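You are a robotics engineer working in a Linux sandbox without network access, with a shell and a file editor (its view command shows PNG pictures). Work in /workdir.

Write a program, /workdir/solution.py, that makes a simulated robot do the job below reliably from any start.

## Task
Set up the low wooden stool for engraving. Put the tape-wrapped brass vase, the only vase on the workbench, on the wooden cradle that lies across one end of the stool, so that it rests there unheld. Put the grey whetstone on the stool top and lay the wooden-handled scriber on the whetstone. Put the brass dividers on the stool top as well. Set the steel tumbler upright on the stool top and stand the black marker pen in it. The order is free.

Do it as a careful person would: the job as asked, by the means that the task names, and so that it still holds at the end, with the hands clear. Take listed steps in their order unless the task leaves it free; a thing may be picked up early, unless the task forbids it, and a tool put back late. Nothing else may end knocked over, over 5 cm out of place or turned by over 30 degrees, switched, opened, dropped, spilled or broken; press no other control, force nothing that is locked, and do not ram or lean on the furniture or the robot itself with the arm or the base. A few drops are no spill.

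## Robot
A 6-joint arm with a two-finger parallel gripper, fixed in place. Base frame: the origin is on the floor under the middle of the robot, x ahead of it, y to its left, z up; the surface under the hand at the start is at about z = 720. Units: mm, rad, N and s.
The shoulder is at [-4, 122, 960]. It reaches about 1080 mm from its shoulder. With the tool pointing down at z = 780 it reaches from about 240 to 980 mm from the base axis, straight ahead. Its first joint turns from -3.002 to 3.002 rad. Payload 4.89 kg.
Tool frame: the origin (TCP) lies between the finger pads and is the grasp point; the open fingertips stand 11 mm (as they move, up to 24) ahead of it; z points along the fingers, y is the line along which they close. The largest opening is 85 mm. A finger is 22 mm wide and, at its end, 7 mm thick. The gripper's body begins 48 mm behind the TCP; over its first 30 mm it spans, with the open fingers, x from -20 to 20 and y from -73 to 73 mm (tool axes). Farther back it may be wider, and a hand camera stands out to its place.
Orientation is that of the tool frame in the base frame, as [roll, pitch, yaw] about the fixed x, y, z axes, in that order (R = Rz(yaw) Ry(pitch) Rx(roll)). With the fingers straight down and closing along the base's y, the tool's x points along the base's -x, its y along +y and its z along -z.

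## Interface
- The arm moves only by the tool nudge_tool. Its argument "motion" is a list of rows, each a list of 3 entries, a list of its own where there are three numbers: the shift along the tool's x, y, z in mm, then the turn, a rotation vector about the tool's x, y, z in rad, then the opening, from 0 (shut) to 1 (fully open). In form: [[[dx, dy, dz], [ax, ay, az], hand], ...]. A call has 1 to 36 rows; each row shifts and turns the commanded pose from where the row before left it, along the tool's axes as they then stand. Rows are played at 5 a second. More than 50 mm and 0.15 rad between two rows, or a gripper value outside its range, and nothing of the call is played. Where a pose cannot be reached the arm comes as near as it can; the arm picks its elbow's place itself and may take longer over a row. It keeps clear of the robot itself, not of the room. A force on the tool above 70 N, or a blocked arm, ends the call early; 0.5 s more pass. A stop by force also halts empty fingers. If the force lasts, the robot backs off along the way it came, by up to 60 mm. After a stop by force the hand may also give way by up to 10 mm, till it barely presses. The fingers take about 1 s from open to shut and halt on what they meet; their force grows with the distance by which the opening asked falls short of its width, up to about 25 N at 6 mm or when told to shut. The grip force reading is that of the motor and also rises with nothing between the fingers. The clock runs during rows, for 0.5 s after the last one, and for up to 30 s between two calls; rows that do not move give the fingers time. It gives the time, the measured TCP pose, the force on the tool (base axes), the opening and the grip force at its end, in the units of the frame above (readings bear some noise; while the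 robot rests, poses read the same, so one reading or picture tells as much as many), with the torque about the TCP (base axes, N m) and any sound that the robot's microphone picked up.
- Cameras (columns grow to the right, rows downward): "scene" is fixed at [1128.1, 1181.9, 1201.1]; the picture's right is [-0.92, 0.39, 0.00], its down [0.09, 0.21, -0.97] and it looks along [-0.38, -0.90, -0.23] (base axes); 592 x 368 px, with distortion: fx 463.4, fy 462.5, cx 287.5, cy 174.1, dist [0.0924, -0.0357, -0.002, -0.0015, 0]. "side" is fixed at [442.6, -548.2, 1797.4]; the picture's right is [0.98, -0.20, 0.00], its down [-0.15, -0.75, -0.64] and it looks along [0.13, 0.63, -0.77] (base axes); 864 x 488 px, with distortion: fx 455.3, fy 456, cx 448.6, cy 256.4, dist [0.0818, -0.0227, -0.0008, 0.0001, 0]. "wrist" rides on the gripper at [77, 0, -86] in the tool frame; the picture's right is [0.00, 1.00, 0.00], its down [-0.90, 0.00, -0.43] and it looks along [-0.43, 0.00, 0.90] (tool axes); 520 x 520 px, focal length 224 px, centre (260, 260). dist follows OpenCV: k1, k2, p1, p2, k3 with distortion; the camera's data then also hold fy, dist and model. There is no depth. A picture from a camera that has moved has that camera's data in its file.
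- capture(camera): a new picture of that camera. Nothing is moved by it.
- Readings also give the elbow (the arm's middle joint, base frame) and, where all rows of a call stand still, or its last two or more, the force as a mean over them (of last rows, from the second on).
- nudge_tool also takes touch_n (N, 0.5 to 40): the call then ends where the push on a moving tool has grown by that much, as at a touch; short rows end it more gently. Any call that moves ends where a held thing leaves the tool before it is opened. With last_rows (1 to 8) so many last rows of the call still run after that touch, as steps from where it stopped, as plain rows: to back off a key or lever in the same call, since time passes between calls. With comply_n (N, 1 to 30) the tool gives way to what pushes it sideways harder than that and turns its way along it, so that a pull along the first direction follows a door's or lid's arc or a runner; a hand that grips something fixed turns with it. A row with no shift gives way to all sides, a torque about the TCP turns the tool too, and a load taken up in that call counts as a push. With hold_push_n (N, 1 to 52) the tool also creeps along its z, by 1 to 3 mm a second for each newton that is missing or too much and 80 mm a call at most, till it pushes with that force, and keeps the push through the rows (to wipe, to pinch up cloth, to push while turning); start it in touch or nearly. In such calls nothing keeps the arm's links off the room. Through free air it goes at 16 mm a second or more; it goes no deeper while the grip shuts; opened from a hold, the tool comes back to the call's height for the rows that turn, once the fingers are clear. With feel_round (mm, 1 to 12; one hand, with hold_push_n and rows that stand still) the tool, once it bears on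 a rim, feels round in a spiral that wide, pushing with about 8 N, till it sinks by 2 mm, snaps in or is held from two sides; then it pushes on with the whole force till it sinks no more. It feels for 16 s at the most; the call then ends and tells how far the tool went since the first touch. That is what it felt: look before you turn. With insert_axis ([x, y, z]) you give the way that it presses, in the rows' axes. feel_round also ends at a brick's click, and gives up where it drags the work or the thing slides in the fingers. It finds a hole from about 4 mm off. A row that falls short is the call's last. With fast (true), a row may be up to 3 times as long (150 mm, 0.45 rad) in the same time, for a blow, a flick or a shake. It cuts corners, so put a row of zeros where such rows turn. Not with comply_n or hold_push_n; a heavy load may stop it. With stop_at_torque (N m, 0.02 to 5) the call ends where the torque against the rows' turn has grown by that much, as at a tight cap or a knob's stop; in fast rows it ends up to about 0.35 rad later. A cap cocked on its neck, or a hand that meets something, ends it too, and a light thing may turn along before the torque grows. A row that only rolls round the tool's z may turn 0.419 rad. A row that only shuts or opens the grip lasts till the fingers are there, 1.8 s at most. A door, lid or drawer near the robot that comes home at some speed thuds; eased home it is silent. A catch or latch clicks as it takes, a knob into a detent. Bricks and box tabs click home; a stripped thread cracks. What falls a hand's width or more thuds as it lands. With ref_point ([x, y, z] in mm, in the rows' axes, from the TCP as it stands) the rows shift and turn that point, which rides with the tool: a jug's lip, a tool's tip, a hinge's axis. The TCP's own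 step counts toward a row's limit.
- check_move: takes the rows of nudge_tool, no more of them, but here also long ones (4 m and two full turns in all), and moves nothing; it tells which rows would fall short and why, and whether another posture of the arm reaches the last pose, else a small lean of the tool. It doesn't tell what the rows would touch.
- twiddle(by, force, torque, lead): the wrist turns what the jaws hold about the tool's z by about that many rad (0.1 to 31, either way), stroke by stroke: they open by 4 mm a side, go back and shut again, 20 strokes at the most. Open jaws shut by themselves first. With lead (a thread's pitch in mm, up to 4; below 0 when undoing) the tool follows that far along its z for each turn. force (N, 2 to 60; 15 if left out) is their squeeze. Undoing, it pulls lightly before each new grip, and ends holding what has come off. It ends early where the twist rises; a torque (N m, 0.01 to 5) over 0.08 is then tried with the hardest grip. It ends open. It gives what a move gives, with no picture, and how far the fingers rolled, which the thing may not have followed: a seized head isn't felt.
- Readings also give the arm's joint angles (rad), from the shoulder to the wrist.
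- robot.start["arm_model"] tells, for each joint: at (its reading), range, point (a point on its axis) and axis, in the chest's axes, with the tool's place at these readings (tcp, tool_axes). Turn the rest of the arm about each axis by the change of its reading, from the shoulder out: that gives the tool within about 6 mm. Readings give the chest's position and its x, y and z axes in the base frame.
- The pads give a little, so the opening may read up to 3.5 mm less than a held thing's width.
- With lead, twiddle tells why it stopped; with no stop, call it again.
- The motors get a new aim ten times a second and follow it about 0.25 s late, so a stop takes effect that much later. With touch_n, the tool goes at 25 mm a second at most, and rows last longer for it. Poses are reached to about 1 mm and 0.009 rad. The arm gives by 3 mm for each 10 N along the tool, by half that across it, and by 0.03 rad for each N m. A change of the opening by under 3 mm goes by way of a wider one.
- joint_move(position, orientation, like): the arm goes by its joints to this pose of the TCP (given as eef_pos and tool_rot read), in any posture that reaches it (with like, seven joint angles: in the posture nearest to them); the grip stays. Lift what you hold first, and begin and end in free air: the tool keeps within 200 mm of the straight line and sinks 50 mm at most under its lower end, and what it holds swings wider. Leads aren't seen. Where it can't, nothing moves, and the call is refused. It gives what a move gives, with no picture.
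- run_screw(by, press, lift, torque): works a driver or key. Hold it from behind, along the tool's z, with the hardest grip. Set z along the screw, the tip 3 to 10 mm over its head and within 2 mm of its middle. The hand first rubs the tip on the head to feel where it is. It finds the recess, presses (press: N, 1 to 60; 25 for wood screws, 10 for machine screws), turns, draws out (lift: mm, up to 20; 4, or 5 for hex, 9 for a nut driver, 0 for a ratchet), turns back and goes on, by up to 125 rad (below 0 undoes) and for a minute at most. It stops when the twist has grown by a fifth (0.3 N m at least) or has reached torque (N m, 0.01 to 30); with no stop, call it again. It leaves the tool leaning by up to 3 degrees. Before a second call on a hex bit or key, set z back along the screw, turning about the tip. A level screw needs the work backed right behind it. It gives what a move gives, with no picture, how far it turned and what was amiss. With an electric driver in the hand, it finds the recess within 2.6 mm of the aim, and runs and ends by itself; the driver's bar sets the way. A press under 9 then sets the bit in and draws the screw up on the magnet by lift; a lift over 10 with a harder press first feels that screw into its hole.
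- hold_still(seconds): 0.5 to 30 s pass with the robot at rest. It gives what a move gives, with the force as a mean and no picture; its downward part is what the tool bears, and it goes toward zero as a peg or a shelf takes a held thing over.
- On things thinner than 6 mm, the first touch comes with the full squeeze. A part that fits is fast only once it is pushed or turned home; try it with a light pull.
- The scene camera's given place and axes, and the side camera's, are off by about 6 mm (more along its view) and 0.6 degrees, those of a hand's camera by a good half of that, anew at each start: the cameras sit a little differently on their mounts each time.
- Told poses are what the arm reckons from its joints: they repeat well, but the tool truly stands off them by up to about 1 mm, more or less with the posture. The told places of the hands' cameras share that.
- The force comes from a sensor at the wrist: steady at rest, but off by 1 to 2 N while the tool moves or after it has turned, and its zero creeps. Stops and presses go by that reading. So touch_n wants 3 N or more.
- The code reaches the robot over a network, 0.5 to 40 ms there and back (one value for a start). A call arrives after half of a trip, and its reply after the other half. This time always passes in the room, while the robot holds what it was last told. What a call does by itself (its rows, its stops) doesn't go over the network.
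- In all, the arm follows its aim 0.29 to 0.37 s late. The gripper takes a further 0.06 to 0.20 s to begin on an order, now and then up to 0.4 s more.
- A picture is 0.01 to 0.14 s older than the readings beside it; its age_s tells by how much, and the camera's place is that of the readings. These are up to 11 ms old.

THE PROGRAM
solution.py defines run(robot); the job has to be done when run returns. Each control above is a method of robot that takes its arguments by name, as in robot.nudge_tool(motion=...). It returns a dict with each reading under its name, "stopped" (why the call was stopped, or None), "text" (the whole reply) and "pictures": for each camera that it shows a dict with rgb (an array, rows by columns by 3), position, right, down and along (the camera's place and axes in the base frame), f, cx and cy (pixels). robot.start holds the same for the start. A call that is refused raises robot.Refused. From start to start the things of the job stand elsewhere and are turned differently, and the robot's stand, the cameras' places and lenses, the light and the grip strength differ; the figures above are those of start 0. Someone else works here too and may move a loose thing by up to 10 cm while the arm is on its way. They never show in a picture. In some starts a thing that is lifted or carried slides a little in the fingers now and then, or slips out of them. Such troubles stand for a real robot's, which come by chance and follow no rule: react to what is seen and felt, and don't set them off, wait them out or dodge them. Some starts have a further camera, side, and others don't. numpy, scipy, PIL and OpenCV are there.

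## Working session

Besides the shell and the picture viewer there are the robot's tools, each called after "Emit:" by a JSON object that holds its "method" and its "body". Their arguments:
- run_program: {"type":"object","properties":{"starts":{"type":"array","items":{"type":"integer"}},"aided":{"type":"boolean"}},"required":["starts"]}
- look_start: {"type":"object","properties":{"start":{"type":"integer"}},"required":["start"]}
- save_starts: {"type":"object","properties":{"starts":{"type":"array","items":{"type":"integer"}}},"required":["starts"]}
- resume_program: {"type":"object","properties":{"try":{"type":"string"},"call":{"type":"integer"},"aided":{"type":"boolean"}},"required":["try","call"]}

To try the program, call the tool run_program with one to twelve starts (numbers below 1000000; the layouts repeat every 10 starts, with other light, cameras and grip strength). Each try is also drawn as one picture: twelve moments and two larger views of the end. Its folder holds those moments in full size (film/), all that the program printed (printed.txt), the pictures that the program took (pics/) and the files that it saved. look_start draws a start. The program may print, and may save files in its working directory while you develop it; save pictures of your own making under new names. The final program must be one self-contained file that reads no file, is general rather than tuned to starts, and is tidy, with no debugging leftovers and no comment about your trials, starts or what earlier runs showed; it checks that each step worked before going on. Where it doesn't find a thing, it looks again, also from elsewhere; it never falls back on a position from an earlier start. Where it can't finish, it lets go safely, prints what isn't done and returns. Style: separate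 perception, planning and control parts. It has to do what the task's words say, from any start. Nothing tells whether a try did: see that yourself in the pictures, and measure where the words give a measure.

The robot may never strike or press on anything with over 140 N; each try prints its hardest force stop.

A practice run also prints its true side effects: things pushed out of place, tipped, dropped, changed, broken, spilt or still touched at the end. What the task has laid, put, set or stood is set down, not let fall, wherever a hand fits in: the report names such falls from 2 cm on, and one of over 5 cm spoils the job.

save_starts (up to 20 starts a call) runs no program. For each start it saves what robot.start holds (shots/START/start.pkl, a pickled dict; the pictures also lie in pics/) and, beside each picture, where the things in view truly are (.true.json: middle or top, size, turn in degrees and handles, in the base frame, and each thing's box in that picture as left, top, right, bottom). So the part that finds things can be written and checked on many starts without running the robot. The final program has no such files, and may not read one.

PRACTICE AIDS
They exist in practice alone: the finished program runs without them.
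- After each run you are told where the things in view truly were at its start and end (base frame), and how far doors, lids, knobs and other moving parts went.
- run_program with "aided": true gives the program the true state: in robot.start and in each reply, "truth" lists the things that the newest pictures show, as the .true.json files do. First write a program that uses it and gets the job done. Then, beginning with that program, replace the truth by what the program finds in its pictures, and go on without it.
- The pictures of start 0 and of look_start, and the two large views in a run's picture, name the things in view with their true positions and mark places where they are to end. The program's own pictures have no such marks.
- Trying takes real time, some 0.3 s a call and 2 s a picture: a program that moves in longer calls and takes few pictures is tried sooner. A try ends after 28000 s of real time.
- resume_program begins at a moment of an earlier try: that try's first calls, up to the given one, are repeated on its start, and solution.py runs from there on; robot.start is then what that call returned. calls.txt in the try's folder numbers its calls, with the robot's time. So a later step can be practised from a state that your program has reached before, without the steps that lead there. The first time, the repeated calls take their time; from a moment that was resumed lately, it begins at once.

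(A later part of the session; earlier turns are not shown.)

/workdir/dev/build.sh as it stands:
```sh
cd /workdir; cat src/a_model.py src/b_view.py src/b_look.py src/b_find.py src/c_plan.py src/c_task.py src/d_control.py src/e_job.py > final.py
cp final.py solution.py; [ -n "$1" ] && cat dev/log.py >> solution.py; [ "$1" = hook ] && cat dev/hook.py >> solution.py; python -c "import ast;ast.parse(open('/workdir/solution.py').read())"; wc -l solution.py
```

```bash
cd /workdir; cat src/c_task.py
```

```text
@dataclass
class Grasp:
    """A way to take a thing. `tool` and `ready` (where the last approach begins) are in the thing's frame."""
    tool: np.ndarray
    ready: np.ndarray
    opening: float          # before the fingers shut
    width: float            # once they have shut
    release: float          # to let go
    cost: float
    sideways: bool = False  # the hand comes from the side of the standing thing, and leaves that way
    grounded: bool = False  # the fingertips feel for the support first
    parking: tuple = None   # poses and their costs, if the thing is only to be put where it can be taken better

    def lift(self, pose):
        """The shift that raises the thing from that pose: back along a steep approach, else straight up."""
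        way = (pose @ (self.ready - self.tool))[:3, 3]
        return shift(*LIFT * (way / way[2] if unit(way)[2] > 0.5 else UP))


SPINS = np.radians(np.arange(-180, 180, 10))
LIFT = 45.0


def from_the_side(height, dip, depth, camera_up=True):
    """The tool at a round thing's axis, pointing along x and down by dip degrees, the axis that deep in the hand."""
    pointing = turn("y", np.radians(dip - 90)) @ turn("z", np.pi * camera_up) @ FINGERS_DOWN
    return shift(z=height) @ pointing @ shift(z=depth)


def vase_grasps():
    """By the stem, level and deep in the hand so that the belly rests on the fingers; failing that, aslant."""
    kinds = [(from_the_side(72, 0, 23), 33, 0), (from_the_side(75, 20, 0, False), 28, 60),
             (from_the_side(71, 27, -5, False), 28, 70), (from_the_side(274, 35, -4, False), 33, 140)]
    for (hand, width, cost), spin in itertools.product(kinds, SPINS):
        tool, ready = turn("z", spin) @ [hand, shift(-95, 0, 20) @ hand]
        yield Grasp(tool, ready, 66, width, 66, cost, sideways=True)


def tumbler_grasps():
    """Round the narrow lower part, so that it seats in the fingers; failing that, by the rim with one finger inside."""
    for (height, dip, depth), spin in itertools.product(((42, 15, 2), (44, 22, -3)), SPINS):
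        hand = from_the_side(height, dip, depth)
        tool, ready = turn("z", spin) @ [hand, shift(-85, 0, 25) @ hand]
        yield Grasp(tool, ready, FULL_OPENING, 70, FULL_OPENING, dip - 15, sideways=True)
    for spin, lean, flip in itertools.product(SPINS[::2], (0, 15, -15, 30, -30), (0, np.pi)):
        tool = (turn("z", spin) @ shift(0, 38.6, 96 + abs(lean) / 6) @ turn("x", -0.08) @ turn("y", np.radians(lean))
                @ turn("z", flip) @ FINGERS_DOWN @ shift(z=-12))
        yield Grasp(tool, shift(z=75) @ tool, 30, 7, 24, 80 + 0.3 * abs(lean))


def lying_grasps(name, places, leans):
    """From above, across a thing that lies along its x, at these places and leaning along it by these degrees."""
    opening, width = {"whetstone": (82, 52), "scriber": (38, 12), "dividers": (50, 18), "pen": (42, 17)}[name]
    grounded = name != "whetstone"
    for place, lean, flip, squeezed in itertools.product(places, leans, (0, np.pi), (False, True)):
        tip = 1 - REST_HEIGHT[name] + 11 * abs(np.sin(np.radians(lean))) + (0 if grounded else 4)
        tool = (shift(place, 0, tip) @ turn("y", np.radians(lean)) @ turn("z", flip) @ FINGERS_DOWN
                @ shift(z=-fingertip_reach(width)))
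        cost = 0.4 * abs(lean - leans[0]) + 0.6 * abs(place - places[0]) + 12 * squeezed
        ready = shift(60 * np.tan(np.radians(lean)) * (abs(lean - leans[0]) > 20), 0, 60) @ tool
        yield Grasp(tool, ready, width + 15 if squeezed else opening, width, width + 15, cost, grounded=grounded)


ANY_LEAN = (0, 15, -15, 28, -28, 42, -42, 55, -55)


def edge_grasps():
    """From above, by the upper part of a whetstone that stands on its long edge."""
    for lean, flip in itertools.product(ANY_LEAN[:5], (0, np.pi)):
        tool = (turn("x", -np.pi / 2) @ shift(z=6) @ turn("y", np.radians(lean)) @ turn("z", flip) @ FINGERS_DOWN
                @ shift(z=-fingertip_reach(25)))
        yield Grasp(tool, tool @ shift(z=-65), 50, 25, 36, abs(lean), sideways=True)


def grasps(name):
    """The ways to take a thing to its goal. The pen is taken aslant, by its cap, to be stood up."""
    if name in ("vase", "tumbler"):
        return list(vase_grasps() if name == "vase" else tumbler_grasps())
    if name == "pen":
        return list(lying_grasps(name, (36, 28), (45, 38, 52)))
    places = {"whetstone": (0, -14, 14, -28, 28), "scriber": (-14, -26, -2, -40, -54),
              "dividers": (-22, -8, -40, -60, 12)}[name]
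    return list(lying_grasps(name, places, ANY_LEAN))


def parking_grasps(name):
    """The ways to take a thing only to put it elsewhere on the bench."""
    if name == "pen":
        return list(lying_grasps(name, (0, 20, -20, 38, -38), ANY_LEAN))
    if name == "whetstone":
        return grasps(name) + list(edge_grasps())
    if name not in ("vase", "tumbler"):
        return grasps(name)
    height, width, opening = (76, 30, 66) if name == "vase" else (50, 70, FULL_OPENING)
    hands = [(from_the_side(height, dip, 0, camera_up), abs(dip))
             for dip in (0, 20, -20, 35, -35, 48, -48) for camera_up in (True, False)]
    return [Grasp(*(turn("z", spin) @ [hand, hand @ shift(z=-85)]), opening, width, opening, cost, sideways=True)
            for (hand, cost), spin in itertools.product(hands, SPINS)]


SUPPORT = {"vase": "cradle", "whetstone": "stool", "scriber": "whetstone", "dividers": "stool", "tumbler": "stool",
           "pen": "tumbler"}
LAYOUT = {"whetstone": (-135, 50), "dividers": (-80, -72), "tumbler": (-12, 14)}  # on the stool top, where it is free


def elbow_room(world, name, poses, others):
    """How far a thing in each of these poses is from the nearest of the others."""
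    hull = SHAPES[name].hull()
    return gap_to(world.solids(others - {name}) + world.clutter, carried(poses, np.c_[hull, np.zeros(len(hull))]))


def free_spots(world, name, count=5):
    """The best free places on the stool top, as (pose, cost)."""
    turns = (0,) if name == "tumbler" else (0, 0.35, -0.35, np.pi / 2)
    options = np.array(list(itertools.product(range(-120, 121, 15), range(-120, 121, 15), turns)))
    local = turn("z", options[:, 2])
    local[:, :3, 3] = np.c_[options[:, :2] + LAYOUT[name], np.full(len(local), REST_HEIGHT[name])]
    from_edge = (STOOL_HALF - np.abs(apply(local, SHAPES[name].hull())[..., :2])).min((1, 2))
    poses = world.poses["stool"] @ local
    gap = elbow_room(world, name, poses, set(SHAPES) - {"stool"})
    cost = 0.15 * np.hypot(*options[:, :2].T) + 12 * np.abs(options[:, 2]) + 2 * np.maximum(0, 30 - gap)
    return [(poses[k], cost[k]) for k in np.argsort(cost) if from_edge[k] >= 20 and gap[k] >= 10][:count]


def goals(world, name):
    """Poses in which a thing may be set down, with their costs."""
    base = world.poses[SUPPORT[name]]
    if name == "vase":
        options = [(base @ turn("z", spin), 0) for spin in SPINS]
    elif name == "tumbler":
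        options = [(pose @ turn("z", spin), cost) for pose, cost in free_spots(world, name, 3) for spin in SPINS[::2]]
    elif name == "pen":
        stances = [(shift(foot, 0, TUMBLER_FLOOR + 2) @ turn("y", np.radians(lean - 90)) @ shift(PEN_HALF), 0.5 * lean)
                   for foot, lean in ((-5, 9), (-12, 14), (-17, 19))]
        options = [(base @ turn("z", spin) @ stance, cost) for spin in SPINS[::2] for stance, cost in stances]
    else:
        on_top = base @ shift(z=REST_HEIGHT["whetstone"] + REST_HEIGHT[name])
        spots = [(on_top, 0)] if name == "scriber" else free_spots(world, name)
        options = [(pose @ turn("z", flip), cost) for pose, cost in spots for flip in (0, np.pi)]
    if not options:
        raise NoWay(f"no free place for the {name} on the stool")
    poses, costs = zip(*options)
    return np.array(poses), np.array(costs, float)


def rate(*checks):
    """Cost of each candidate from its (space, tool poses, clearance needed) checks; infinite where one fails."""
    joints = solve_joints(checks[0][1], checks[0][0].flipped)[0]
    joints[:, 4] = np.abs(joints[:, 4])
    slack = np.minimum(joints - JOINT_LOW, JOINT_HIGH - joints)
    cost = 40 * np.maximum(0, 0.35 - slack).sum(-1) + 1.5 * np.abs(joints[:, 5])
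    for space, tools, needed in checks:
        alive = np.flatnonzero(np.isfinite(cost))
        spare = space.room(tools[alive]) - needed
        cost[alive] += np.where(spare < 0, np.inf, 0.7 * np.maximum(0, 15 - spare))
    return cost


HOVER = {"pen": 135.0, "vase": 60.0, "tumbler": 70.0}  # how far over its goal a thing arrives
USUAL_HOVER = 45.0


@dataclass
class Place:
    """A way to set a thing down: the tool at the goal, above it, and withdrawn afterwards."""
    cost: float
    flipped: bool
    there: np.ndarray
    above: np.ndarray
    away: np.ndarray


def plan_places(world, joints, hold, grasp):
    """Ways to set the held thing down, coming from these joint angles, best first."""
    poses, preference = grasp.parking or goals(world, hold.name)
    there = poses @ inverse(hold.pose)
    above = shift(z=HOVER.get(hold.name, USUAL_HOVER)) @ there
    away = there @ inverse(grasp.tool) @ grasp.ready if grasp.sideways else shift(z=80) @ there
    preference, places = preference + 80 * np.abs(there[:, 2, 1]), []
    for flipped in (False, True)[:1 + grasp.sideways]:
        cost = preference + travel(joints, solve_joints(there, flipped)[0]) + rate(
            (Space(world, flipped, grasp.release, hold, (SUPPORT[hold.name], "stool")), there, 3),
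            (Space(world, flipped, grasp.width, hold), above, 8),
            (Space(world, flipped, grasp.release, touching=(hold.name,)), away, 8))
        places += [Place(cost[k], flipped, there[k], above[k], away[k]) for k in np.flatnonzero(np.isfinite(cost))]
    return sorted(places, key=lambda place: place.cost)


def rated_grasps(world, name, options, failed=()):
    """(Cost, grasp, flipped) for the grasps that have room, best first; those like the failed tool poses come late."""
    pose = world.poses[name]
    options = [grasp for grasp in options if abs((pose @ grasp.tool)[2, 1]) < 0.45]
    under = [n for n in world.poses if n in ("stool", "cradle", "whetstone") and lies_over(world, name, n)]
    rest = replace(world, poses={n: p for n, p in world.poses.items() if n != name})
    takes = []
    postures = (False, True) if name in ("vase", "tumbler") else (False,)
    for flipped, opening in itertools.product(postures, {grasp.opening for grasp in options}):
        group = [grasp for grasp in options if grasp.opening == opening]
        tools, ready = pose @ np.array([(grasp.tool, grasp.ready) for grasp in group]).swapaxes(0, 1)
        lifted = np.array([grasp.lift(pose) for grasp in group]) @ tools
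        cost = rate((Space(world, flipped, opening, touching=(name, *under)), tools, 2),
                    (Space(world, flipped, opening), ready, 6), (Space(rest, flipped, opening), lifted, 4))
        cost += 80 * np.abs(tools[:, 2, 1])
        for tool in failed:
            close = np.linalg.norm(tools[:, :3, 3] - tool[:3, 3], axis=1) < 30
            cost += 50 * (close & (tools[:, :3, 2] @ tool[:3, 2] > 0.9))
        takes += [(cost[k] + group[k].cost, group[k], flipped) for k in np.flatnonzero(np.isfinite(cost))]
    return sorted(takes, key=lambda take: take[0])


# From how a thing will rest to how it may be let go: round things turned about their axis, the whetstone also aslant.
LEEWAY = {"vase": turn("z", SPINS), "tumbler": turn("z", SPINS),
          "whetstone": [np.eye(4), shift(z=15) @ turn("x", np.pi / 4)]}


def parking_places(world, name):
    """Poses on bare spots of the bench from which a thing can be taken well, and their costs."""
    options, spots, places = grasps(name), [*world.spots, middle(name, world.poses[name])[:2]], []
    for (rank, look), spot in itertools.product(enumerate(LOOKS[name]), spots):
        poses = shift(*spot, world.bench) @ turn("z", SPINS[::4][:len(look.turns)]) @ look.rest
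        for parked in poses[elbow_room(world, name, poses, set(SHAPES)) > 35]:
            for cost, _, _ in rated_grasps(replace(world, poses={**world.poses, name: parked}), name, options)[:1]:
                cost += 60 * rank + 0.02 * distance(parked, world.poses[name])
                places += [(parked @ leeway, cost) for leeway in LEEWAY.get(name, [np.eye(4)])]
    if not places:
        raise NoWay(f"no place to park the {name}")
    return tuple(map(np.array, zip(*places)))


def feasible_grasp(world, start, start_flipped, name, takes):
    """The best take that can be got to and lets the thing be carried to a place, as (grasp, flipped); or None."""
    pose = world.poses[name]
    for detours, batch in itertools.product((0, 100), range(0, min(len(takes), 48), 8)):
        plans = []
        for cost, grasp, flipped in takes[batch:batch + 8]:
            hold = hold_of(name, pose, pose @ grasp.tool)
            places = plan_places(world, solve_joints(pose @ grasp.tool, flipped)[0], hold, grasp)
            plans += [(cost + place.cost, grasp, flipped, hold, place) for place in places[:1]]
        for _, grasp, flipped, hold, place in sorted(plans, key=lambda plan: plan[0])[:2 if detours else 8]:
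            laden, empty = Space(world, flipped, grasp.width, hold), Space(world, start_flipped, grasp.opening)
            if (journey(laden, grasp.lift(pose) @ pose @ grasp.tool, place.above, place.flipped, detours) is not None
                    and journey(empty, start, pose @ grasp.ready, flipped) is not None):
                return grasp, flipped
    return None


def plan_grasp(world, start, start_flipped, name, failed):
    """A grasp, and the wrist posture for it, that takes a thing to its goal or else to a better place on the bench."""
    plan = feasible_grasp(world, start, start_flipped, name, rated_grasps(world, name, grasps(name), failed))
    takes = [] if plan else rated_grasps(world, name, parking_grasps(name), failed)
    if takes:
        parking = parking_places(world, name)
        takes = [(cost, replace(grasp, parking=parking), flipped) for cost, grasp, flipped in takes]
        plan = feasible_grasp(world, start, start_flipped, name, takes)
    if not plan:
        raise NoWay(f"no way to take the {name}")
    return plan


def lies_over(world, name, support):
    """Whether a thing is on or just over the top of a box-shaped one."""
    local, top = apply(inverse(world.poses[support]), world.poses[name][None, :3, 3])[0], SHAPES[support].high
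    return bool((np.abs(local[:2]) < top[:2]).all() and -4 < local[2] - top[2] < 70)


def loose_about_goal(world, name):
    """The loose things whose places matter when this one is set down."""
    if SUPPORT[name] != "stool":
        return [SUPPORT[name]] if SUPPORT[name] in SUPPORT else []
    return [n for n in world.poses if n in SUPPORT and n not in (name, "vase", "pen") and lies_over(world, n, "stool")]


def in_place(world, name):
    """Whether a thing rests as the job asks, well inside the edges of its support."""
    support = SUPPORT[name]
    if name not in world.poses or support not in world.poses:
        return False
    local = inverse(world.poses[support]) @ world.poses[name]
    if name == "scriber":
        off, leeway = apply(local, np.array([[-15.0, 0, 0]]))[0, :2], (36, 17)
    elif name == "vase":
        off, leeway = local[:2, 3], (14, 60)
    else:
        off, leeway = apply(local, SHAPES[name].hull())[:, :2], STOOL_HALF
    resting = local[2, 2] > 0.95 and abs(local[2, 3] - SHAPES[support].high[2] - REST_HEIGHT[name]) < 9
    return bool(resting and (np.abs(off) < leeway).all())


def plan_survey(space, number):
    """Tool poses that show the reachable bench from well above: a near ring and, on the way back, a far one.

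    Each further survey looks from other places.
    """
    rings = ((540, 1150, -10, (88, 62)), (420, 1150, 0, (35, 5, -25, -55)), (720, 1220, 10, (-35, -10, 15, 40, 65)))
    aside, yaw = np.radians(((0, 0), (12, 25), (-12, -25))[number % 3])
    poses = []
    for radius, height, lean, azimuths in rings:
        for azimuth in np.radians(azimuths) + aside:
            pose = (shift(*SHOULDER[:2], height) @ turn("z", azimuth) @ shift(radius) @ turn("z", yaw)
                    @ turn("y", -np.radians(lean)) @ FINGERS_DOWN)
            options = np.array([pose, shift(z=90) @ pose])
            poses += list(options[replace(space, flipped=False).room(options) > 30][:1])
    return poses


CAMERA_ON_TOOL = shift(77, 0, -86) @ turn("y", -0.443) @ turn("z", np.pi / 2)


def plan_views(space, joints, target, reach, without, earlier):
    """(Tool pose, flipped) pairs that show a point from about that far off with nothing in between, best first.

    They look from other directions than the earlier camera places.
    """
    options = np.array(list(itertools.product(SPINS[::2], np.radians(range(0, 80, 15)), (1.0, 1.25))))
    cameras = turn("z", options[:, 0]) @ turn("y", -options[:, 1]) @ FINGERS_DOWN @ turn("z", np.pi / 2)
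    cameras[:, :3, 3] = target - reach * options[:, 2:] * cameras[:, :3, 2]
    tools = cameras @ turn("x", -0.25) @ inverse(CAMERA_ON_TOOL)
    sightlines = np.linspace(target + 25 * UP, cameras[:, :3, 3], 16, axis=1)
    hidden = gap_to(space.solids(without), np.concatenate([sightlines, np.full((len(tools), 16, 1), 12)], -1)) < 0
    preference = 14 * options[:, 1] + 30 * (options[:, 2] - 1) + 100 * hidden
    for place in earlier:
        preference += 60 * (cameras[:, :3, 2] @ unit(target - place) > np.cos(0.45))
    views = []
    for flipped in (False, True):
        cost = preference + rate((replace(space, flipped=flipped), tools, 20))
        cost += travel(joints, solve_joints(tools, flipped)[0])
        views += [(cost[k] + 25 * flipped, tools[k], flipped) for k in np.flatnonzero(np.isfinite(cost))]
    return [view[1:] for view in sorted(views, key=lambda view: view[0])]


def plan_retreat(space, tool):
    """The pose a short way up or back that gives the hand the most room."""
    steps = ((0, 0), (60, 0), (0, 60), (40, 40), (20, 80))
    options = np.array([shift(z=rise) @ tool @ shift(z=-back) for rise, back in steps])
    return options[np.minimum(space.room(options), 40).argmax()]
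```

```bash
cd /workdir; export OMP_NUM_THREADS=1 OPENBLAS_NUM_THREADS=1
(timeout 560 python dev/fake.py /tmp/f0.py 0 15 > /tmp/l0.txt 2>&1 & timeout 560 python dev/fake.py /tmp/f0.py 15 30 > /tmp/l1.txt 2>&1; wait); cat /tmp/l0.txt /tmp/l1.txt | cut -c1-260
```

```text
0 OK  30s t297 slip tumbler k2 at [204. 754. 781.] h-40 | tumbler: it slipped out of the fingers | tumbler: put down elsewhere, to be taken anew
1 OK  12s t252 moved scriber [832. 214. 981.]
2 OK  19s t310 moved vase [635. -12. 856.] | slip tumbler k1 at [501. 555. 756.] h138 | tumbler: it slipped out of the fingers | tumbler grasp cost 89 | pen: put down elsewhere, to be taken anew
3 OK  43s t320 moved vase [507. 172. 856.] | slip tumbler k2 at [ 45. 480. 781.] h-47 | tumbler: it slipped out of the fingers | tumbler: put down elsewhere, to be taken anew | pen: put down elsewhere, to be taken anew
4 OK  14s t266 moved scriber [806. 344. 981.] | slip dividers k0 at [746. 193. 979.] h170 | dividers: it slipped out of the fingers
5 OK  25s t314 slip vase k1 at [ 408. -415.  778.] h134 | vase: it slipped out of the fingers | moved tumbler [594. 301. 781.] | pen: put down elsewhere, to be taken anew
6 FAIL 17s t279 moved vase [341. -13. 856.] | slip pen k0 at [700. 359. 728.] h55 | pen: it slipped out of the fingers | pen: no way to take the pen | Not done: the pen is not in the tumbler
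7 OK  12s t241 
8 OK  16s t272 moved dividers [ 427. -181.  724.] | pen: put down elsewhere, to be taken anew
9 OK  41s t345 slip tumbler k2 at [ 863.  278. 1036.] h-177 | tumbler: it slipped out of the fingers | tumbler: put down elsewhere, to be taken anew | moved pen [443. 562. 728.]
10 OK  30s t308 moved whetstone [ 98. 463. 732.] | slip tumbler k1 at [502. 656. 756.] h54 | tumbler: it slipped out of the fingers | tumbler: put down elsewhere, to be taken anew | pen: put down elsewhere, to be taken anew
11 OK  14s t267 slip dividers k0 at [679.  76. 724.] h33 | dividers: it slipped out of the fingers
12 OK  12s t243 moved pen [287. 528. 728.]
13 OK  19s t289 slip vase k1 at [ 398. -349.  778.] h18 | vase: it slipped out of the fingers | moved pen [674. -22. 728.]
14 OK  14s t266 moved pen [472. 354. 728.] | slip pen k0 at [405. 353. 728.] h152 | pen: it slipped out of the fingers
15 OK  15s t289 slip vase k1 at [ 270. -349.  778.] h-12 | vase: it slipped out of the fingers | moved pen [659. 143. 728.]
16 OK  15s t288 moved tumbler [613. 707. 781.] | slip pen k0 at [381. 591. 728.] h-84 | pen: it slipped out of the fingers
17 OK  18s t290 moved vase [ 452. -394.  856.] | slip tumbler k1 at [746. 275. 756.] h-150 | tumbler: it slipped out of the fingers | pen: put down elsewhere, to be taken anew
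18 OK  22s t312 slip whetstone k1 at [ 492. -173.  746.] h-133 | whetstone: it slipped out of the fingers | whetstone: put down elsewhere, to be taken anew | moved tumbler [995.  23. 781.]
19 OK  13s t248 
20 OK  23s t263 moved vase [ 302. -247.  856.] | slip dividers k0 at [ 410. -174.  724.] h116 | dividers: it slipped out of the fingers
21 OK  13s t248 moved scriber [777.  37. 981.]
22 OK  21s t298 slip tumbler k1 at [ 28. 752. 756.] h141 | tumbler: it slipped out of the fingers | moved pen [ 93. 365. 728.] | pen: put down elsewhere, to be taken anew
23 OK  17s t305 moved whetstone [509. 133. 732.] | slip scriber k0 at [700. 168. 726.] h-1 | scriber: it slipped out of the fingers | scriber grasp cost 53
24 OK  16s t255 moved whetstone [320. 617. 732.] | slip pen k0 at [285. 463. 728.] h35 | pen: it slipped out of the fingers
25 OK  31s t332 moved whetstone [205. 629. 732.] | slip tumbler k2 at [544. 738. 781.] h51 | tumbler: it slipped out of the fingers | tumbler: put down elsewhere, to be taken anew
26 OK  36s t311 moved whetstone [150. 245. 732.] | slip tumbler k2 at [258. 714. 781.] h34 | tumbler: it slipped out of the fingers | tumbler: put down elsewhere, to be taken anew
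27 OK  38s t336 moved tumbler [470. 544. 781.] | slip tumbler k2 at [474. 592. 781.] h128 | tumbler: it slipped out of the fingers | tumbler: put down elsewhere, to be taken anew | pen: put down elsewhere, to be taken anew
28 OK  23s t315 slip vase k0 at [ 464. -400.  856.] h166 | vase: it slipped out of the fingers | moved scriber [782. -65. 981.] | pen: put down elsewhere, to be taken anew
29 OK  18s t282 slip dividers k0 at [ 466. -477.  979.] h167 | dividers: it slipped out of the fingers | moved tumbler [906. -90. 781.]
```

```bash
cd /workdir; bash dev/build.sh; cmp final.py solution.py && python -m pyflakes solution.py 2>/dev/null; cp solution.py dev/cand_037.py
```

```text
1818 solution.py
```

Emit:
{"method": "run_program", "body": {"starts": [110,111,112,113,114,115,116,117,118,119,120,124]}}

```text
start 110: the program ran to its end; ended at 457 s after 181 calls; force stops 0; side effects: none; picture: runs/037_start110/film.png
truly, at the start (base frame, mm): tape-wrapped brass vase middle [374.0, -169.0, 856.0], turned -136.0 degrees; wooden vase cradle middle [999.0, 158.0, 994.0], turned 90.0 degrees; whetstone middle [404.0, 274.0, 732.0], turned 59.0 degrees; stool top top [760.0, 146.0, 975.0], turned 90.0 degrees; engraving scriber middle [853.0, 212.0, 980.0], turned -170.0 degrees; brass dividers middle [401.0, 105.0, 724.0], turned -16.0 degrees; steel tumbler middle [772.0, 630.0, 781.0], turned -57.0 degrees; marker pen middle [419.0, 423.0, 728.0], turned -180.0 degrees
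truly, at the end (base frame, mm): tape-wrapped brass vase middle [978.0, 154.0, 1149.0], turned 112.0 degrees; wooden vase cradle middle [999.0, 158.0, 994.0], turned 90.0 degrees; whetstone middle [691.0, 196.0, 987.0], turned 90.0 degrees; stool top top [760.0, 146.0, 975.0], turned 90.0 degrees; engraving scriber middle [688.0, 196.0, 1005.0], turned 179.0 degrees; brass dividers middle [744.0, 74.0, 979.0], turned 0.0 degrees; steel tumbler middle [832.0, 162.0, 1036.0], turned 96.0 degrees; marker pen middle [842.0, 161.0, 1025.0], turned -19.0 degrees; marker cap middle [855.0, 161.0, 1062.0], turned -19.0 degrees; dividers leg middle [710.0, 69.0, 979.0], turned to 0.0 degrees (shut 0.0, open 70.0); low work stool middle [830.0, 146.0, 853.0], turned 90.0 degrees; grey cord middle [940.0, 59.0, 993.0]; sliding cradle bar middle [1027.0, 156.0, 994.0], slid to 0.0 (shut 0.0, open 35.0)
truly, parts that move: dividers leg turns from 0 (shut) to 70 (open) degrees: 0 at the start, 0 to 0 on the way, 0 at the end; sliding cradle bar slides from 0 (shut) to 35 (open) mm: -0 at the start, -0 to -0 on the way, 0 at the end; tiny key turns from -40 (shut) to 40 (open) degrees: -0 at the start, -0 to -0 on the way, -0 at the end; cycle key turns from -40 (shut) to 40 (open) degrees: 0 at the start, 0 to 0 on the way, 0 at the end
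tumbler: it slipped out of the fingers
The stool is set up.

start 111: the program ran to its end; ended at 407 s after 155 calls; force stops 0; side effects: none; picture: runs/037_start111/film.png
truly, at the start (base frame, mm): tape-wrapped brass vase middle [417.0, 120.0, 856.0], turned -22.0 degrees; wooden vase cradle middle [949.0, 207.0, 994.0], turned 90.0 degrees; whetstone middle [402.0, 364.0, 732.0], turned -94.0 degrees; stool top top [710.0, 196.0, 975.0], turned 90.0 degrees; engraving scriber middle [803.0, 262.0, 980.0], turned -170.0 degrees; brass dividers middle [276.0, 237.0, 724.0], turned 3.0 degrees; steel tumbler middle [543.0, 864.0, 781.0], turned -93.0 degrees; marker pen middle [369.0, 473.0, 728.0], turned -180.0 degrees
truly, at the end (base frame, mm): tape-wrapped brass vase middle [930.0, 205.0, 1149.0], turned -91.0 degrees; wooden vase cradle middle [949.0, 207.0, 994.0], turned 90.0 degrees; whetstone middle [640.0, 244.0, 987.0], turned -90.0 degrees; stool top top [710.0, 196.0, 975.0], turned 90.0 degrees; engraving scriber middle [639.0, 244.0, 1005.0], turned 180.0 degrees; brass dividers middle [693.0, 124.0, 979.0], turned 1.0 degrees; steel tumbler middle [762.0, 211.0, 1036.0], turned -130.0 degrees; marker pen middle [773.0, 209.0, 1025.0], turned -21.0 degrees; marker cap middle [784.0, 207.0, 1063.0], turned -21.0 degrees; dividers leg middle [659.0, 119.0, 979.0], turned to 0.0 degrees (shut 0.0, open 70.0); grey cord middle [890.0, 108.0, 993.0]; low work stool middle [780.0, 196.0, 853.0], turned 90.0 degrees; sliding cradle bar middle [978.0, 205.0, 994.0], slid to 0.0 (shut 0.0, open 35.0)
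truly, parts that move: sliding cradle bar slides from 0 (shut) to 35 (open) mm: -0 at the start, -0 to -0 on the way, 0 at the end; dividers leg turns from 0 (shut) to 70 (open) degrees: 0 at the start, 0 to 0 on the way, 0 at the end; kitchen scale tare button slides from 0 (shut) to 2 (open) mm: -0 at the start, -0 to -0 on the way, -0 at the end
The stool is set up.

start 112: the program ran to its end; ended at 402 s after 155 calls; force stops 0; side effects: none; picture: runs/037_start112/film.png
truly, at the start (base frame, mm): tape-wrapped brass vase middle [377.0, 13.0, 856.0], turned 61.0 degrees; wooden vase cradle middle [807.0, 606.0, 994.0], turned 135.0 degrees; whetstone middle [110.0, 445.0, 732.0], turned 95.0 degrees; stool top top [646.0, 428.0, 975.0], turned 135.0 degrees; engraving scriber middle [666.0, 541.0, 980.0], turned -125.0 degrees; brass dividers middle [413.0, 232.0, 726.0], turned 100.0 degrees; steel tumbler middle [80.0, 709.0, 781.0], turned 118.0 degrees; marker pen middle [209.0, 383.0, 728.0], turned -135.0 degrees
truly, at the end (base frame, mm): tape-wrapped brass vase middle [795.0, 594.0, 1149.0], turned -75.0 degrees; wooden vase cradle middle [807.0, 606.0, 994.0], turned 135.0 degrees; whetstone middle [560.0, 416.0, 987.0], turned 135.0 degrees; stool top top [646.0, 428.0, 975.0], turned 135.0 degrees; engraving scriber middle [557.0, 413.0, 1005.0], turned -136.0 degrees; brass dividers middle [686.0, 368.0, 979.0], turned 45.0 degrees; steel tumbler middle [675.0, 477.0, 1036.0], turned 62.0 degrees; marker pen middle [684.0, 481.0, 1025.0], turned 16.0 degrees; marker cap middle [695.0, 487.0, 1062.0], turned 16.0 degrees; dividers leg middle [664.0, 340.0, 979.0], turned to 0.0 degrees (shut 0.0, open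 70.0); grey cord middle [836.0, 494.0, 993.0]; low work stool middle [696.0, 478.0, 853.0], turned 135.0 degrees; sliding cradle bar middle [829.0, 624.0, 994.0], slid to 0.2 (shut 0.0, open 35.0)
truly, parts that move: dividers leg turns from 0 (shut) to 70 (open) degrees: 0 at the start, 0 to 0 on the way, 0 at the end; sliding cradle bar slides from 0 (shut) to 35 (open) mm: -0 at the start, -0 to 0.2 on the way, 0.2 at the end
The stool is set up.

start 113: the program ran to its end; ended at 740 s after 311 calls; force stops 0; side effects: none; picture: runs/037_start113/film.png
truly, at the start (base frame, mm): tape-wrapped brass vase middle [346.0, -24.0, 856.0], turned -97.0 degrees; wooden vase cradle middle [949.0, 208.0, 994.0], turned 90.0 degrees; whetstone middle [264.0, 512.0, 732.0], turned -140.0 degrees; stool top top [710.0, 196.0, 975.0], turned 90.0 degrees; engraving scriber middle [803.0, 262.0, 980.0], turned -170.0 degrees; brass dividers middle [237.0, 221.0, 724.0], turned -78.0 degrees; steel tumbler middle [664.0, 624.0, 781.0], turned -161.0 degrees; marker pen middle [369.0, 473.0, 728.0], turned -180.0 degrees
truly, at the end (base frame, mm): tape-wrapped brass vase middle [928.0, 204.0, 1149.0], turned 164.0 degrees; wooden vase cradle middle [949.0, 208.0, 994.0], turned 90.0 degrees; whetstone middle [638.0, 244.0, 987.0], turned 90.0 degrees; stool top top [710.0, 196.0, 975.0], turned 90.0 degrees; engraving scriber middle [636.0, 243.0, 1005.0], turned 180.0 degrees; brass dividers middle [692.0, 122.0, 979.0], turned -1.0 degrees; steel tumbler middle [760.0, 211.0, 1036.0], turned -156.0 degrees; marker pen middle [771.0, 205.0, 1025.0], turned 2.0 degrees; marker cap middle [781.0, 201.0, 1063.0], turned 2.0 degrees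; dividers leg middle [657.0, 119.0, 979.0], turned to 0.0 degrees (shut 0.0, open 70.0); grey cord middle [890.0, 109.0, 993.0]; low work stool middle [780.0, 196.0, 853.0], turned 90.0 degrees; sliding cradle bar middle [977.0, 206.0, 994.0], slid to 0.0 (shut 0.0, open 35.0); neck end cradle nut middle [997.0, 296.0, 994.0], turned to 0.0 degrees (shut 0.0, open 10080.0)
truly, parts that move: sliding cradle bar slides from 0 (shut) to 35 (open) mm: -0 at the start, -0 to -0 on the way, 0 at the end; neck end cradle nut turns from 0 (shut) to 10080 (open) degrees: 0 at the start, 0 to 0 on the way, 0 at the end; dividers leg turns from 0 (shut) to 70 (open) degrees: 0 at the start, 0 to 0 on the way, 0 at the end; tweezers arm turns from 0 (shut) to 6 (open) degrees: -0 at the start, -0 to -0 on the way, -0 at the end; long silver key turns from -40 (shut) to 40 (open) degrees: 0 at the start, 0 to 0 on the way, 0 at the end; tiny key turns from -40 (shut) to 40 (open) degrees: -0 at the start, -0 to -0 on the way, -0 at the end
whetstone: the whetstone was not found
whetstone: the whetstone was not found
whetstone: the whetstone was not found
scriber: the fingers did not close on it properly
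The stool is set up.

start 114: the program ran to its end; ended at 589 s after 228 calls; force stops 0; side effects: none; picture: runs/037_start114/film.png
truly, at the start (base frame, mm): tape-wrapped brass vase middle [459.0, -156.0, 856.0], turned 114.0 degrees; wooden vase cradle middle [999.0, 207.0, 994.0], turned 90.0 degrees; whetstone middle [340.0, 458.0, 732.0], turned 103.0 degrees; stool top top [760.0, 196.0, 975.0], turned 90.0 degrees; engraving scriber middle [853.0, 262.0, 980.0], turned -170.0 degrees; brass dividers middle [366.0, 127.0, 724.0], turned -18.0 degrees; steel tumbler middle [705.0, 586.0, 781.0], turned -157.0 degrees; marker pen middle [419.0, 473.0, 728.0], turned -180.0 degrees
truly, at the end (base frame, mm): tape-wrapped brass vase middle [978.0, 205.0, 1149.0], turned -8.0 degrees; wooden vase cradle middle [999.0, 207.0, 994.0], turned 90.0 degrees; whetstone middle [692.0, 245.0, 987.0], turned 89.0 degrees; stool top top [760.0, 196.0, 975.0], turned 90.0 degrees; engraving scriber middle [692.0, 244.0, 1005.0], turned 179.0 degrees; brass dividers middle [746.0, 122.0, 978.0], turned 0.0 degrees; steel tumbler middle [829.0, 224.0, 1036.0], turned -154.0 degrees; marker pen middle [839.0, 225.0, 1025.0], turned -22.0 degrees; marker cap middle [851.0, 223.0, 1062.0], turned -22.0 degrees; dividers leg middle [712.0, 126.0, 979.0], turned to 0.0 degrees (shut 0.0, open 70.0); low work stool middle [830.0, 196.0, 853.0], turned 90.0 degrees; grey cord middle [940.0, 108.0, 993.0]; sliding cradle bar middle [1028.0, 205.0, 994.0], slid to 0.0 (shut 0.0, open 35.0)
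truly, parts that move: dividers leg turns from 0 (shut) to 70 (open) degrees: 0 at the start, 0 to 0.1 on the way, 0 at the end; sliding cradle bar slides from 0 (shut) to 35 (open) mm: -0 at the start, -0 to -0 on the way, 0 at the end
vase: a move was stopped: stopped in row 21: the arm was blocked (upper arm on something outside); the commanded pose is now the measured one
vase: a move was stopped: stopped in row 21: the arm was blocked (upper arm on something outside); the commanded pose is now the measured one
vase: a move was stopped: stopped in row 21: the arm was blocked (upper arm on something outside); the commanded pose is now the measured one
vase: a move was stopped: stopped in row 21: the arm was blocked (upper arm on something outside); the commanded pose is now the measured one
dividers: it slipped out of the fingers
dividers: it slipped out of the fingers
The stool is set up.

start 115: the program ran to its end; ended at 402 s after 156 calls; force stops 0; side effects: none; picture: runs/037_start115/film.png
truly, at the start (base frame, mm): tape-wrapped brass vase middle [270.0, 268.0, 856.0], turned 148.0 degrees; wooden vase cradle middle [949.0, 208.0, 994.0], turned 90.0 degrees; whetstone middle [384.0, 594.0, 732.0], turned -95.0 degrees; stool top top [710.0, 196.0, 975.0], turned 90.0 degrees; engraving scriber middle [803.0, 262.0, 980.0], turned -170.0 degrees; brass dividers middle [394.0, 281.0, 724.0], turned 87.0 degrees; steel tumbler middle [596.0, 648.0, 781.0], turned 0.0 degrees; marker pen middle [369.0, 473.0, 728.0], turned -180.0 degrees
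truly, at the end (base frame, mm): tape-wrapped brass vase middle [929.0, 205.0, 1149.0], turned 58.0 degrees; wooden vase cradle middle [949.0, 208.0, 994.0], turned 90.0 degrees; whetstone middle [644.0, 243.0, 987.0], turned -90.0 degrees; stool top top [710.0, 196.0, 975.0], turned 90.0 degrees; engraving scriber middle [643.0, 243.0, 1005.0], turned 180.0 degrees; brass dividers middle [697.0, 119.0, 979.0], turned 0.0 degrees; steel tumbler middle [766.0, 203.0, 1036.0], turned -23.0 degrees; marker pen middle [779.0, 201.0, 1025.0], turned -25.0 degrees; marker cap middle [788.0, 195.0, 1063.0], turned -25.0 degrees; dividers leg middle [663.0, 115.0, 979.0], turned to 0.0 degrees (shut 0.0, open 70.0); grey cord middle [890.0, 109.0, 993.0]; low work stool middle [780.0, 196.0, 853.0], turned 90.0 degrees; sliding cradle bar middle [977.0, 206.0, 994.0], slid to 0.0 (shut 0.0, open 35.0); foot end cradle nut middle [997.0, 113.0, 994.0], turned to 0.0 degrees (shut 0.0, open 10080.0); neck end cradle nut middle [997.0, 296.0, 994.0], turned to 0.0 degrees (shut 0.0, open 10080.0)
truly, parts that move: dividers leg turns from 0 (shut) to 70 (open) degrees: 0 at the start, 0 to 0 on the way, 0 at the end; foot end cradle nut turns from 0 (shut) to 10080 (open) degrees: 0 at the start, 0 to 0 on the way, 0 at the end; sliding cradle bar slides from 0 (shut) to 35 (open) mm: -0 at the start, -0 to -0 on the way, 0 at the end; neck end cradle nut turns from 0 (shut) to 10080 (open) degrees: 0 at the start, 0 to 0 on the way, 0 at the end
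The stool is set up.

start 116: the program ran to its end; ended at 633 s after 271 calls; force stops 0; side effects: tumbler tipped; picture: runs/037_start116/film.png
truly, at the start (base frame, mm): tape-wrapped brass vase middle [438.0, -137.0, 856.0], turned 174.0 degrees; wooden vase cradle middle [999.0, -142.0, 994.0], turned 90.0 degrees; whetstone middle [442.0, -5.0, 732.0], turned -41.0 degrees; stool top top [760.0, -154.0, 975.0], turned 90.0 degrees; engraving scriber middle [853.0, -88.0, 980.0], turned -170.0 degrees; brass dividers middle [416.0, -349.0, 724.0], turned -76.0 degrees; steel tumbler middle [674.0, 450.0, 781.0], turned 94.0 degrees; marker pen middle [419.0, 123.0, 728.0], turned -180.0 degrees
truly, at the end (base frame, mm): tape-wrapped brass vase middle [981.0, -148.0, 1149.0], turned 64.0 degrees; wooden vase cradle middle [999.0, -142.0, 994.0], turned 90.0 degrees; whetstone middle [694.0, -103.0, 987.0], turned -90.0 degrees; stool top top [760.0, -154.0, 975.0], turned 90.0 degrees; engraving scriber middle [692.0, -103.0, 1005.0], turned -180.0 degrees; brass dividers middle [745.0, -226.0, 978.0], turned 0.0 degrees; steel tumbler middle [1002.0, 713.0, 757.0], turned -74.0 degrees; marker pen middle [417.0, 124.0, 728.0], turned 167.0 degrees; dividers leg middle [710.0, -221.0, 979.0], turned to 0.0 degrees (shut 0.0, open 70.0); low work stool middle [831.0, -154.0, 853.0], turned 90.0 degrees; grey cord middle [941.0, -241.0, 993.0]; sliding cradle bar middle [1028.0, -144.0, 994.0], slid to 0.1 (shut 0.0, open 35.0); neck end cradle nut middle [1048.0, -54.0, 994.0], turned to 0.0 degrees (shut 0.0, open 10080.0); foot end cradle nut middle [1048.0, -237.0, 994.0], turned to -0.0 degrees (shut 0.0, open 10080.0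)
truly, parts that move: dividers leg turns from 0 (shut) to 70 (open) degrees: 0 at the start, 0 to 0 on the way, 0 at the end; sliding cradle bar slides from 0 (shut) to 35 (open) mm: -0 at the start, -0 to 0.1 on the way, 0.1 at the end; neck end cradle nut turns from 0 (shut) to 10080 (open) degrees: 0 at the start, 0 to 0 on the way, 0 at the end; foot end cradle nut turns from 0 (shut) to 10080 (open) degrees: 0 at the start, 0 to 0 on the way, -0 at the end; kitchen scale tare button slides from 0 (shut) to 2 (open) mm: -0 at the start, -0 to -0 on the way, -0 at the end; tiny key turns from -40 (shut) to 40 (open) degrees: -0 at the start, -0 to -0 on the way, -0 at the end; long brass key turns from -40 (shut) to 40 (open) degrees: 0 at the start, 0 to 0 on the way, 0 at the end
whetstone: it slipped out of the fingers
whetstone: it slipped out of the fingers
scriber: it slipped out of the fingers
scriber: it slipped out of the fingers
dividers: it slipped out of the fingers
tumbler: it slipped out of the fingers
tumbler: no way to take the tumbler
tumbler: no way to take the tumbler
tumbler: no way to take the tumbler
tumbler: no way to take the tumbler
tumbler: no way to take the tumbler
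tumbler: no way to take the tumbler
tumbler: no way to take the tumbler
Not done: the tumbler is not on the stool; the pen is not in the tumbler

start 117: the program ran to its end; ended at 417 s after 165 calls; force stops 0; side effects: none; picture: runs/037_start117/film.png
truly, at the start (base frame, mm): tape-wrapped brass vase middle [317.0, 83.0, 856.0], turned 90.0 degrees; wooden vase cradle middle [949.0, 208.0, 994.0], turned 90.0 degrees; whetstone middle [337.0, 325.0, 732.0], turned 65.0 degrees; stool top top [710.0, 196.0, 975.0], turned 90.0 degrees; engraving scriber middle [803.0, 262.0, 980.0], turned -170.0 degrees; brass dividers middle [289.0, 210.0, 724.0], turned -171.0 degrees; steel tumbler middle [615.0, 662.0, 781.0], turned -149.0 degrees; marker pen middle [369.0, 473.0, 728.0], turned -180.0 degrees
truly, at the end (base frame, mm): tape-wrapped brass vase middle [928.0, 201.0, 1149.0], turned -11.0 degrees; wooden vase cradle middle [949.0, 208.0, 994.0], turned 90.0 degrees; whetstone middle [637.0, 247.0, 987.0], turned 89.0 degrees; stool top top [710.0, 196.0, 975.0], turned 90.0 degrees; engraving scriber middle [634.0, 248.0, 1005.0], turned 179.0 degrees; brass dividers middle [693.0, 126.0, 979.0], turned 179.0 degrees; steel tumbler middle [760.0, 209.0, 1036.0], turned -174.0 degrees; marker pen middle [773.0, 210.0, 1025.0], turned -25.0 degrees; marker cap middle [784.0, 211.0, 1063.0], turned -25.0 degrees; dividers leg middle [727.0, 129.0, 979.0], turned to 0.0 degrees (shut 0.0, open 70.0); grey cord middle [890.0, 109.0, 993.0]; low work stool middle [780.0, 196.0, 853.0], turned 90.0 degrees; sliding cradle bar middle [977.0, 206.0, 994.0], slid to 0.0 (shut 0.0, open 35.0); foot end cradle nut middle [997.0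, 113.0, 994.0], turned to -0.0 degrees (shut 0.0, open 10080.0); neck end cradle nut middle [997.0, 296.0, 994.0], turned to 0.0 degrees (shut 0.0, open 10080.0)
truly, parts that move: dividers leg turns from 0 (shut) to 70 (open) degrees: 0 at the start, 0 to 0 on the way, 0 at the end; foot end cradle nut turns from 0 (shut) to 10080 (open) degrees: 0 at the start, 0 to 0 on the way, -0 at the end; sliding cradle bar slides from 0 (shut) to 35 (open) mm: -0 at the start, -0 to -0 on the way, 0 at the end; neck end cradle nut turns from 0 (shut) to 10080 (open) degrees: 0 at the start, 0 to 0 on the way, 0 at the end
The stool is set up.

start 118: the program ran to its end; ended at 412 s after 156 calls; force stops 0; side effects: none; picture: runs/037_start118/film.png
truly, at the start (base frame, mm): tape-wrapped brass vase middle [452.0, 11.0, 856.0], turned 45.0 degrees; wooden vase cradle middle [999.0, 257.0, 994.0], turned 90.0 degrees; whetstone middle [380.0, 261.0, 732.0], turned -166.0 degrees; stool top top [760.0, 246.0, 975.0], turned 90.0 degrees; engraving scriber middle [853.0, 312.0, 980.0], turned -170.0 degrees; brass dividers middle [270.0, 221.0, 724.0], turned 115.0 degrees; steel tumbler middle [455.0, 687.0, 781.0], turned 38.0 degrees; marker pen middle [419.0, 523.0, 728.0], turned -180.0 degrees
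truly, at the end (base frame, mm): tape-wrapped brass vase middle [981.0, 255.0, 1149.0], turned -55.0 degrees; wooden vase cradle middle [999.0, 257.0, 994.0], turned 90.0 degrees; whetstone middle [693.0, 295.0, 987.0], turned -90.0 degrees; stool top top [760.0, 246.0, 975.0], turned 90.0 degrees; engraving scriber middle [690.0, 296.0, 1005.0], turned 180.0 degrees; brass dividers middle [750.0, 172.0, 979.0], turned -179.0 degrees; steel tumbler middle [814.0, 260.0, 1036.0], turned 0.0 degrees; marker pen middle [822.0, 256.0, 1025.0], turned 23.0 degrees; marker cap middle [835.0, 251.0, 1061.0], turned 23.0 degrees; dividers leg middle [784.0, 177.0, 979.0], turned to 0.0 degrees (shut 0.0, open 70.0); low work stool middle [830.0, 246.0, 853.0], turned 90.0 degrees; grey cord middle [940.0, 158.0, 993.0]; sliding cradle bar middle [1028.0, 255.0, 994.0], slid to 0.1 (shut 0.0, open 35.0)
truly, parts that move: dividers leg turns from 0 (shut) to 70 (open) degrees: 0 at the start, 0 to 0 on the way, 0 at the end; sliding cradle bar slides from 0 (shut) to 35 (open) mm: -0 at the start, -0 to 0.1 on the way, 0.1 at the end
The stool is set up.

start 119: the program ran to its end; ended at 411 s after 157 calls; force stops 0; side effects: none; picture: runs/037_start119/film.png
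truly, at the start (base frame, mm): tape-wrapped brass vase middle [344.0, -118.0, 856.0], turned 64.0 degrees; wooden vase cradle middle [949.0, 208.0, 994.0], turned 90.0 degrees; whetstone middle [269.0, 232.0, 732.0], turned 97.0 degrees; stool top top [710.0, 196.0, 975.0], turned 90.0 degrees; engraving scriber middle [803.0, 262.0, 980.0], turned -170.0 degrees; brass dividers middle [233.0, 391.0, 724.0], turned -67.0 degrees; steel tumbler middle [437.0, 792.0, 781.0], turned -123.0 degrees; marker pen middle [369.0, 473.0, 728.0], turned -180.0 degrees
truly, at the end (base frame, mm): tape-wrapped brass vase middle [935.0, 203.0, 1149.0], turned -48.0 degrees; wooden vase cradle middle [949.0, 208.0, 994.0], turned 90.0 degrees; whetstone middle [640.0, 248.0, 987.0], turned 90.0 degrees; stool top top [710.0, 196.0, 975.0], turned 90.0 degrees; engraving scriber middle [637.0, 248.0, 1005.0], turned -179.0 degrees; brass dividers middle [695.0, 126.0, 979.0], turned 179.0 degrees; steel tumbler middle [762.0, 213.0, 1036.0], turned 179.0 degrees; marker pen middle [773.0, 209.0, 1025.0], turned -21.0 degrees; marker cap middle [783.0, 203.0, 1063.0], turned -21.0 degrees; dividers leg middle [730.0, 130.0, 979.0], turned to 0.0 degrees (shut 0.0, open 70.0); grey cord middle [890.0, 109.0, 993.0]; low work stool middle [780.0, 196.0, 853.0], turned 90.0 degrees; sliding cradle bar middle [977.0, 206.0, 994.0], slid to 0.1 (shut 0.0, open 35.0)
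truly, parts that move: dividers leg turns from 0 (shut) to 70 (open) degrees: 0 at the start, 0 to 0 on the way, 0 at the end; sliding cradle bar slides from 0 (shut) to 35 (open) mm: -0 at the start, -0 to 0.1 on the way, 0.1 at the end
The stool is set up.

start 120: the program ran to its end; ended at 517 s after 219 calls; force stops 0; side effects: none; picture: runs/037_start120/film.png
truly, at the start (base frame, mm): tape-wrapped brass vase middle [374.0, -169.0, 856.0], turned -136.0 degrees; wooden vase cradle middle [999.0, 158.0, 994.0], turned 90.0 degrees; whetstone middle [404.0, 274.0, 732.0], turned 59.0 degrees; stool top top [760.0, 146.0, 975.0], turned 90.0 degrees; engraving scriber middle [853.0, 212.0, 980.0], turned -170.0 degrees; brass dividers middle [401.0, 105.0, 724.0], turned -16.0 degrees; steel tumbler middle [772.0, 630.0, 781.0], turned -57.0 degrees; marker pen middle [419.0, 423.0, 728.0], turned -180.0 degrees
truly, at the end (base frame, mm): tape-wrapped brass vase middle [980.0, 153.0, 1149.0], turned 105.0 degrees; wooden vase cradle middle [999.0, 158.0, 994.0], turned 90.0 degrees; whetstone middle [689.0, 196.0, 987.0], turned 91.0 degrees; stool top top [760.0, 146.0, 975.0], turned 90.0 degrees; engraving scriber middle [688.0, 195.0, 1005.0], turned -180.0 degrees; brass dividers middle [743.0, 75.0, 979.0], turned 2.0 degrees; steel tumbler middle [813.0, 160.0, 1036.0], turned -76.0 degrees; marker pen middle [825.0, 159.0, 1025.0], turned -26.0 degrees; marker cap middle [836.0, 157.0, 1063.0], turned -26.0 degrees; dividers leg middle [709.0, 70.0, 979.0], turned to 0.0 degrees (shut 0.0, open 70.0); low work stool middle [830.0, 146.0, 853.0], turned 90.0 degrees; grey cord middle [940.0, 59.0, 993.0]; sliding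 cradle bar middle [1027.0, 156.0, 994.0], slid to 0.1 (shut 0.0, open 35.0)
truly, parts that move: dividers leg turns from 0 (shut) to 70 (open) degrees: 0 at the start, 0 to 0 on the way, 0 at the end; sliding cradle bar slides from 0 (shut) to 35 (open) mm: -0 at the start, -0 to 0.1 on the way, 0.1 at the end; tiny key turns from -40 (shut) to 40 (open) degrees: -0 at the start, -0 to -0 on the way, -0 at the end; cycle key turns from -40 (shut) to 40 (open) degrees: 0 at the start, 0 to 0 on the way, 0 at the end
whetstone: it slipped out of the fingers
dividers: it slipped out of the fingers
dividers: it slipped out of the fingers
pen: it slipped out of the fingers
The stool is set up.

start 124: the program ran to its end; ended at 400 s after 160 calls; force stops 0; side effects: none; picture: runs/037_start124/film.png
truly, at the start (base frame, mm): tape-wrapped brass vase middle [459.0, -156.0, 856.0], turned 114.0 degrees; wooden vase cradle middle [999.0, 207.0, 994.0], turned 90.0 degrees; whetstone middle [340.0, 458.0, 732.0], turned 103.0 degrees; stool top top [760.0, 196.0, 975.0], turned 90.0 degrees; engraving scriber middle [853.0, 262.0, 980.0], turned -170.0 degrees; brass dividers middle [366.0, 127.0, 724.0], turned -18.0 degrees; steel tumbler middle [705.0, 586.0, 781.0], turned -157.0 degrees; marker pen middle [419.0, 473.0, 728.0], turned -180.0 degrees
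truly, at the end (base frame, mm): tape-wrapped brass vase middle [982.0, 202.0, 1149.0], turned 6.0 degrees; wooden vase cradle middle [999.0, 207.0, 994.0], turned 90.0 degrees; whetstone middle [691.0, 244.0, 987.0], turned 90.0 degrees; stool top top [760.0, 196.0, 975.0], turned 90.0 degrees; engraving scriber middle [689.0, 243.0, 1005.0], turned 180.0 degrees; brass dividers middle [745.0, 124.0, 979.0], turned 0.0 degrees; steel tumbler middle [814.0, 209.0, 1036.0], turned -157.0 degrees; marker pen middle [823.0, 206.0, 1025.0], turned -23.0 degrees; marker cap middle [836.0, 204.0, 1062.0], turned -23.0 degrees; dividers leg middle [710.0, 119.0, 979.0], turned to 0.0 degrees (shut 0.0, open 70.0); low work stool middle [830.0, 196.0, 853.0], turned 90.0 degrees; grey cord middle [940.0, 108.0, 993.0]; sliding cradle bar middle [1027.0, 205.0, 994.0], slid to 0.2 (shut 0.0, open 35.0); neck end cradle nut middle [1048.0, 296.0, 994.0], turned to 0.0 degrees (shut 0.0, open 10080.0); foot end cradle nut middle [1048.0, 113.0, 994.0], turned to 0.0 degrees (shut 0.0, open 10080.0)
truly, parts that move: dividers leg turns from 0 (shut) to 70 (open) degrees: 0 at the start, 0 to 0 on the way, 0 at the end; foot end cradle nut turns from 0 (shut) to 10080 (open) degrees: 0 at the start, 0 to 0 on the way, 0 at the end; sliding cradle bar slides from 0 (shut) to 35 (open) mm: -0 at the start, -0 to 0.2 on the way, 0.2 at the end; neck end cradle nut turns from 0 (shut) to 10080 (open) degrees: 0 at the start, 0 to 0 on the way, 0 at the end; cycle key turns from -40 (shut) to 40 (open) degrees: 0 at the start, 0 to 0 on the way, 0 at the end
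The stool is set up.
```

```bash
cd /workdir; ls runs/037_start114 runs/037_start114/film; grep -n -i -B8 -A2 "blocked" runs/037_start114/calls.txt | cut -c1-260 | head -60; head -30 runs/037_start114/calls.txt | cut -c1-200
```

```text
runs/037_start114:
calls.txt
film
film.png
pics
printed.txt
solution.py

runs/037_start114/film:
00_0s.png
01_21s.png
02_86s.png
03_117s.png
04_150s.png
05_196s.png
06_236s.png
07_295s.png
08_348s.png
09_408s.png
10_513s.png
11_589s.png
1 4.5 s nudge_tool
2 4.5 s capture
3 6.8 s nudge_tool
4 6.8 s capture
5 9.1 s nudge_tool
6 9.1 s capture
7 11.2 s nudge_tool
8 11.2 s capture
9 13.3 s nudge_tool
10 13.3 s capture
11 15.3 s nudge_tool
12 15.3 s capture
13 18.2 s nudge_tool
14 18.2 s capture
15 20.8 s nudge_tool
16 20.9 s capture
17 23.3 s nudge_tool
18 23.3 s capture
19 25.8 s nudge_tool
20 25.8 s capture
21 28.3 s nudge_tool
22 28.3 s capture
23 62.6 s nudge_tool
24 62.6 s capture
25 65.0 s nudge_tool
26 65.0 s capture
27 72.1 s nudge_tool
28 72.1 s capture
29 74.8 s nudge_tool
30 74.8 s capture
```

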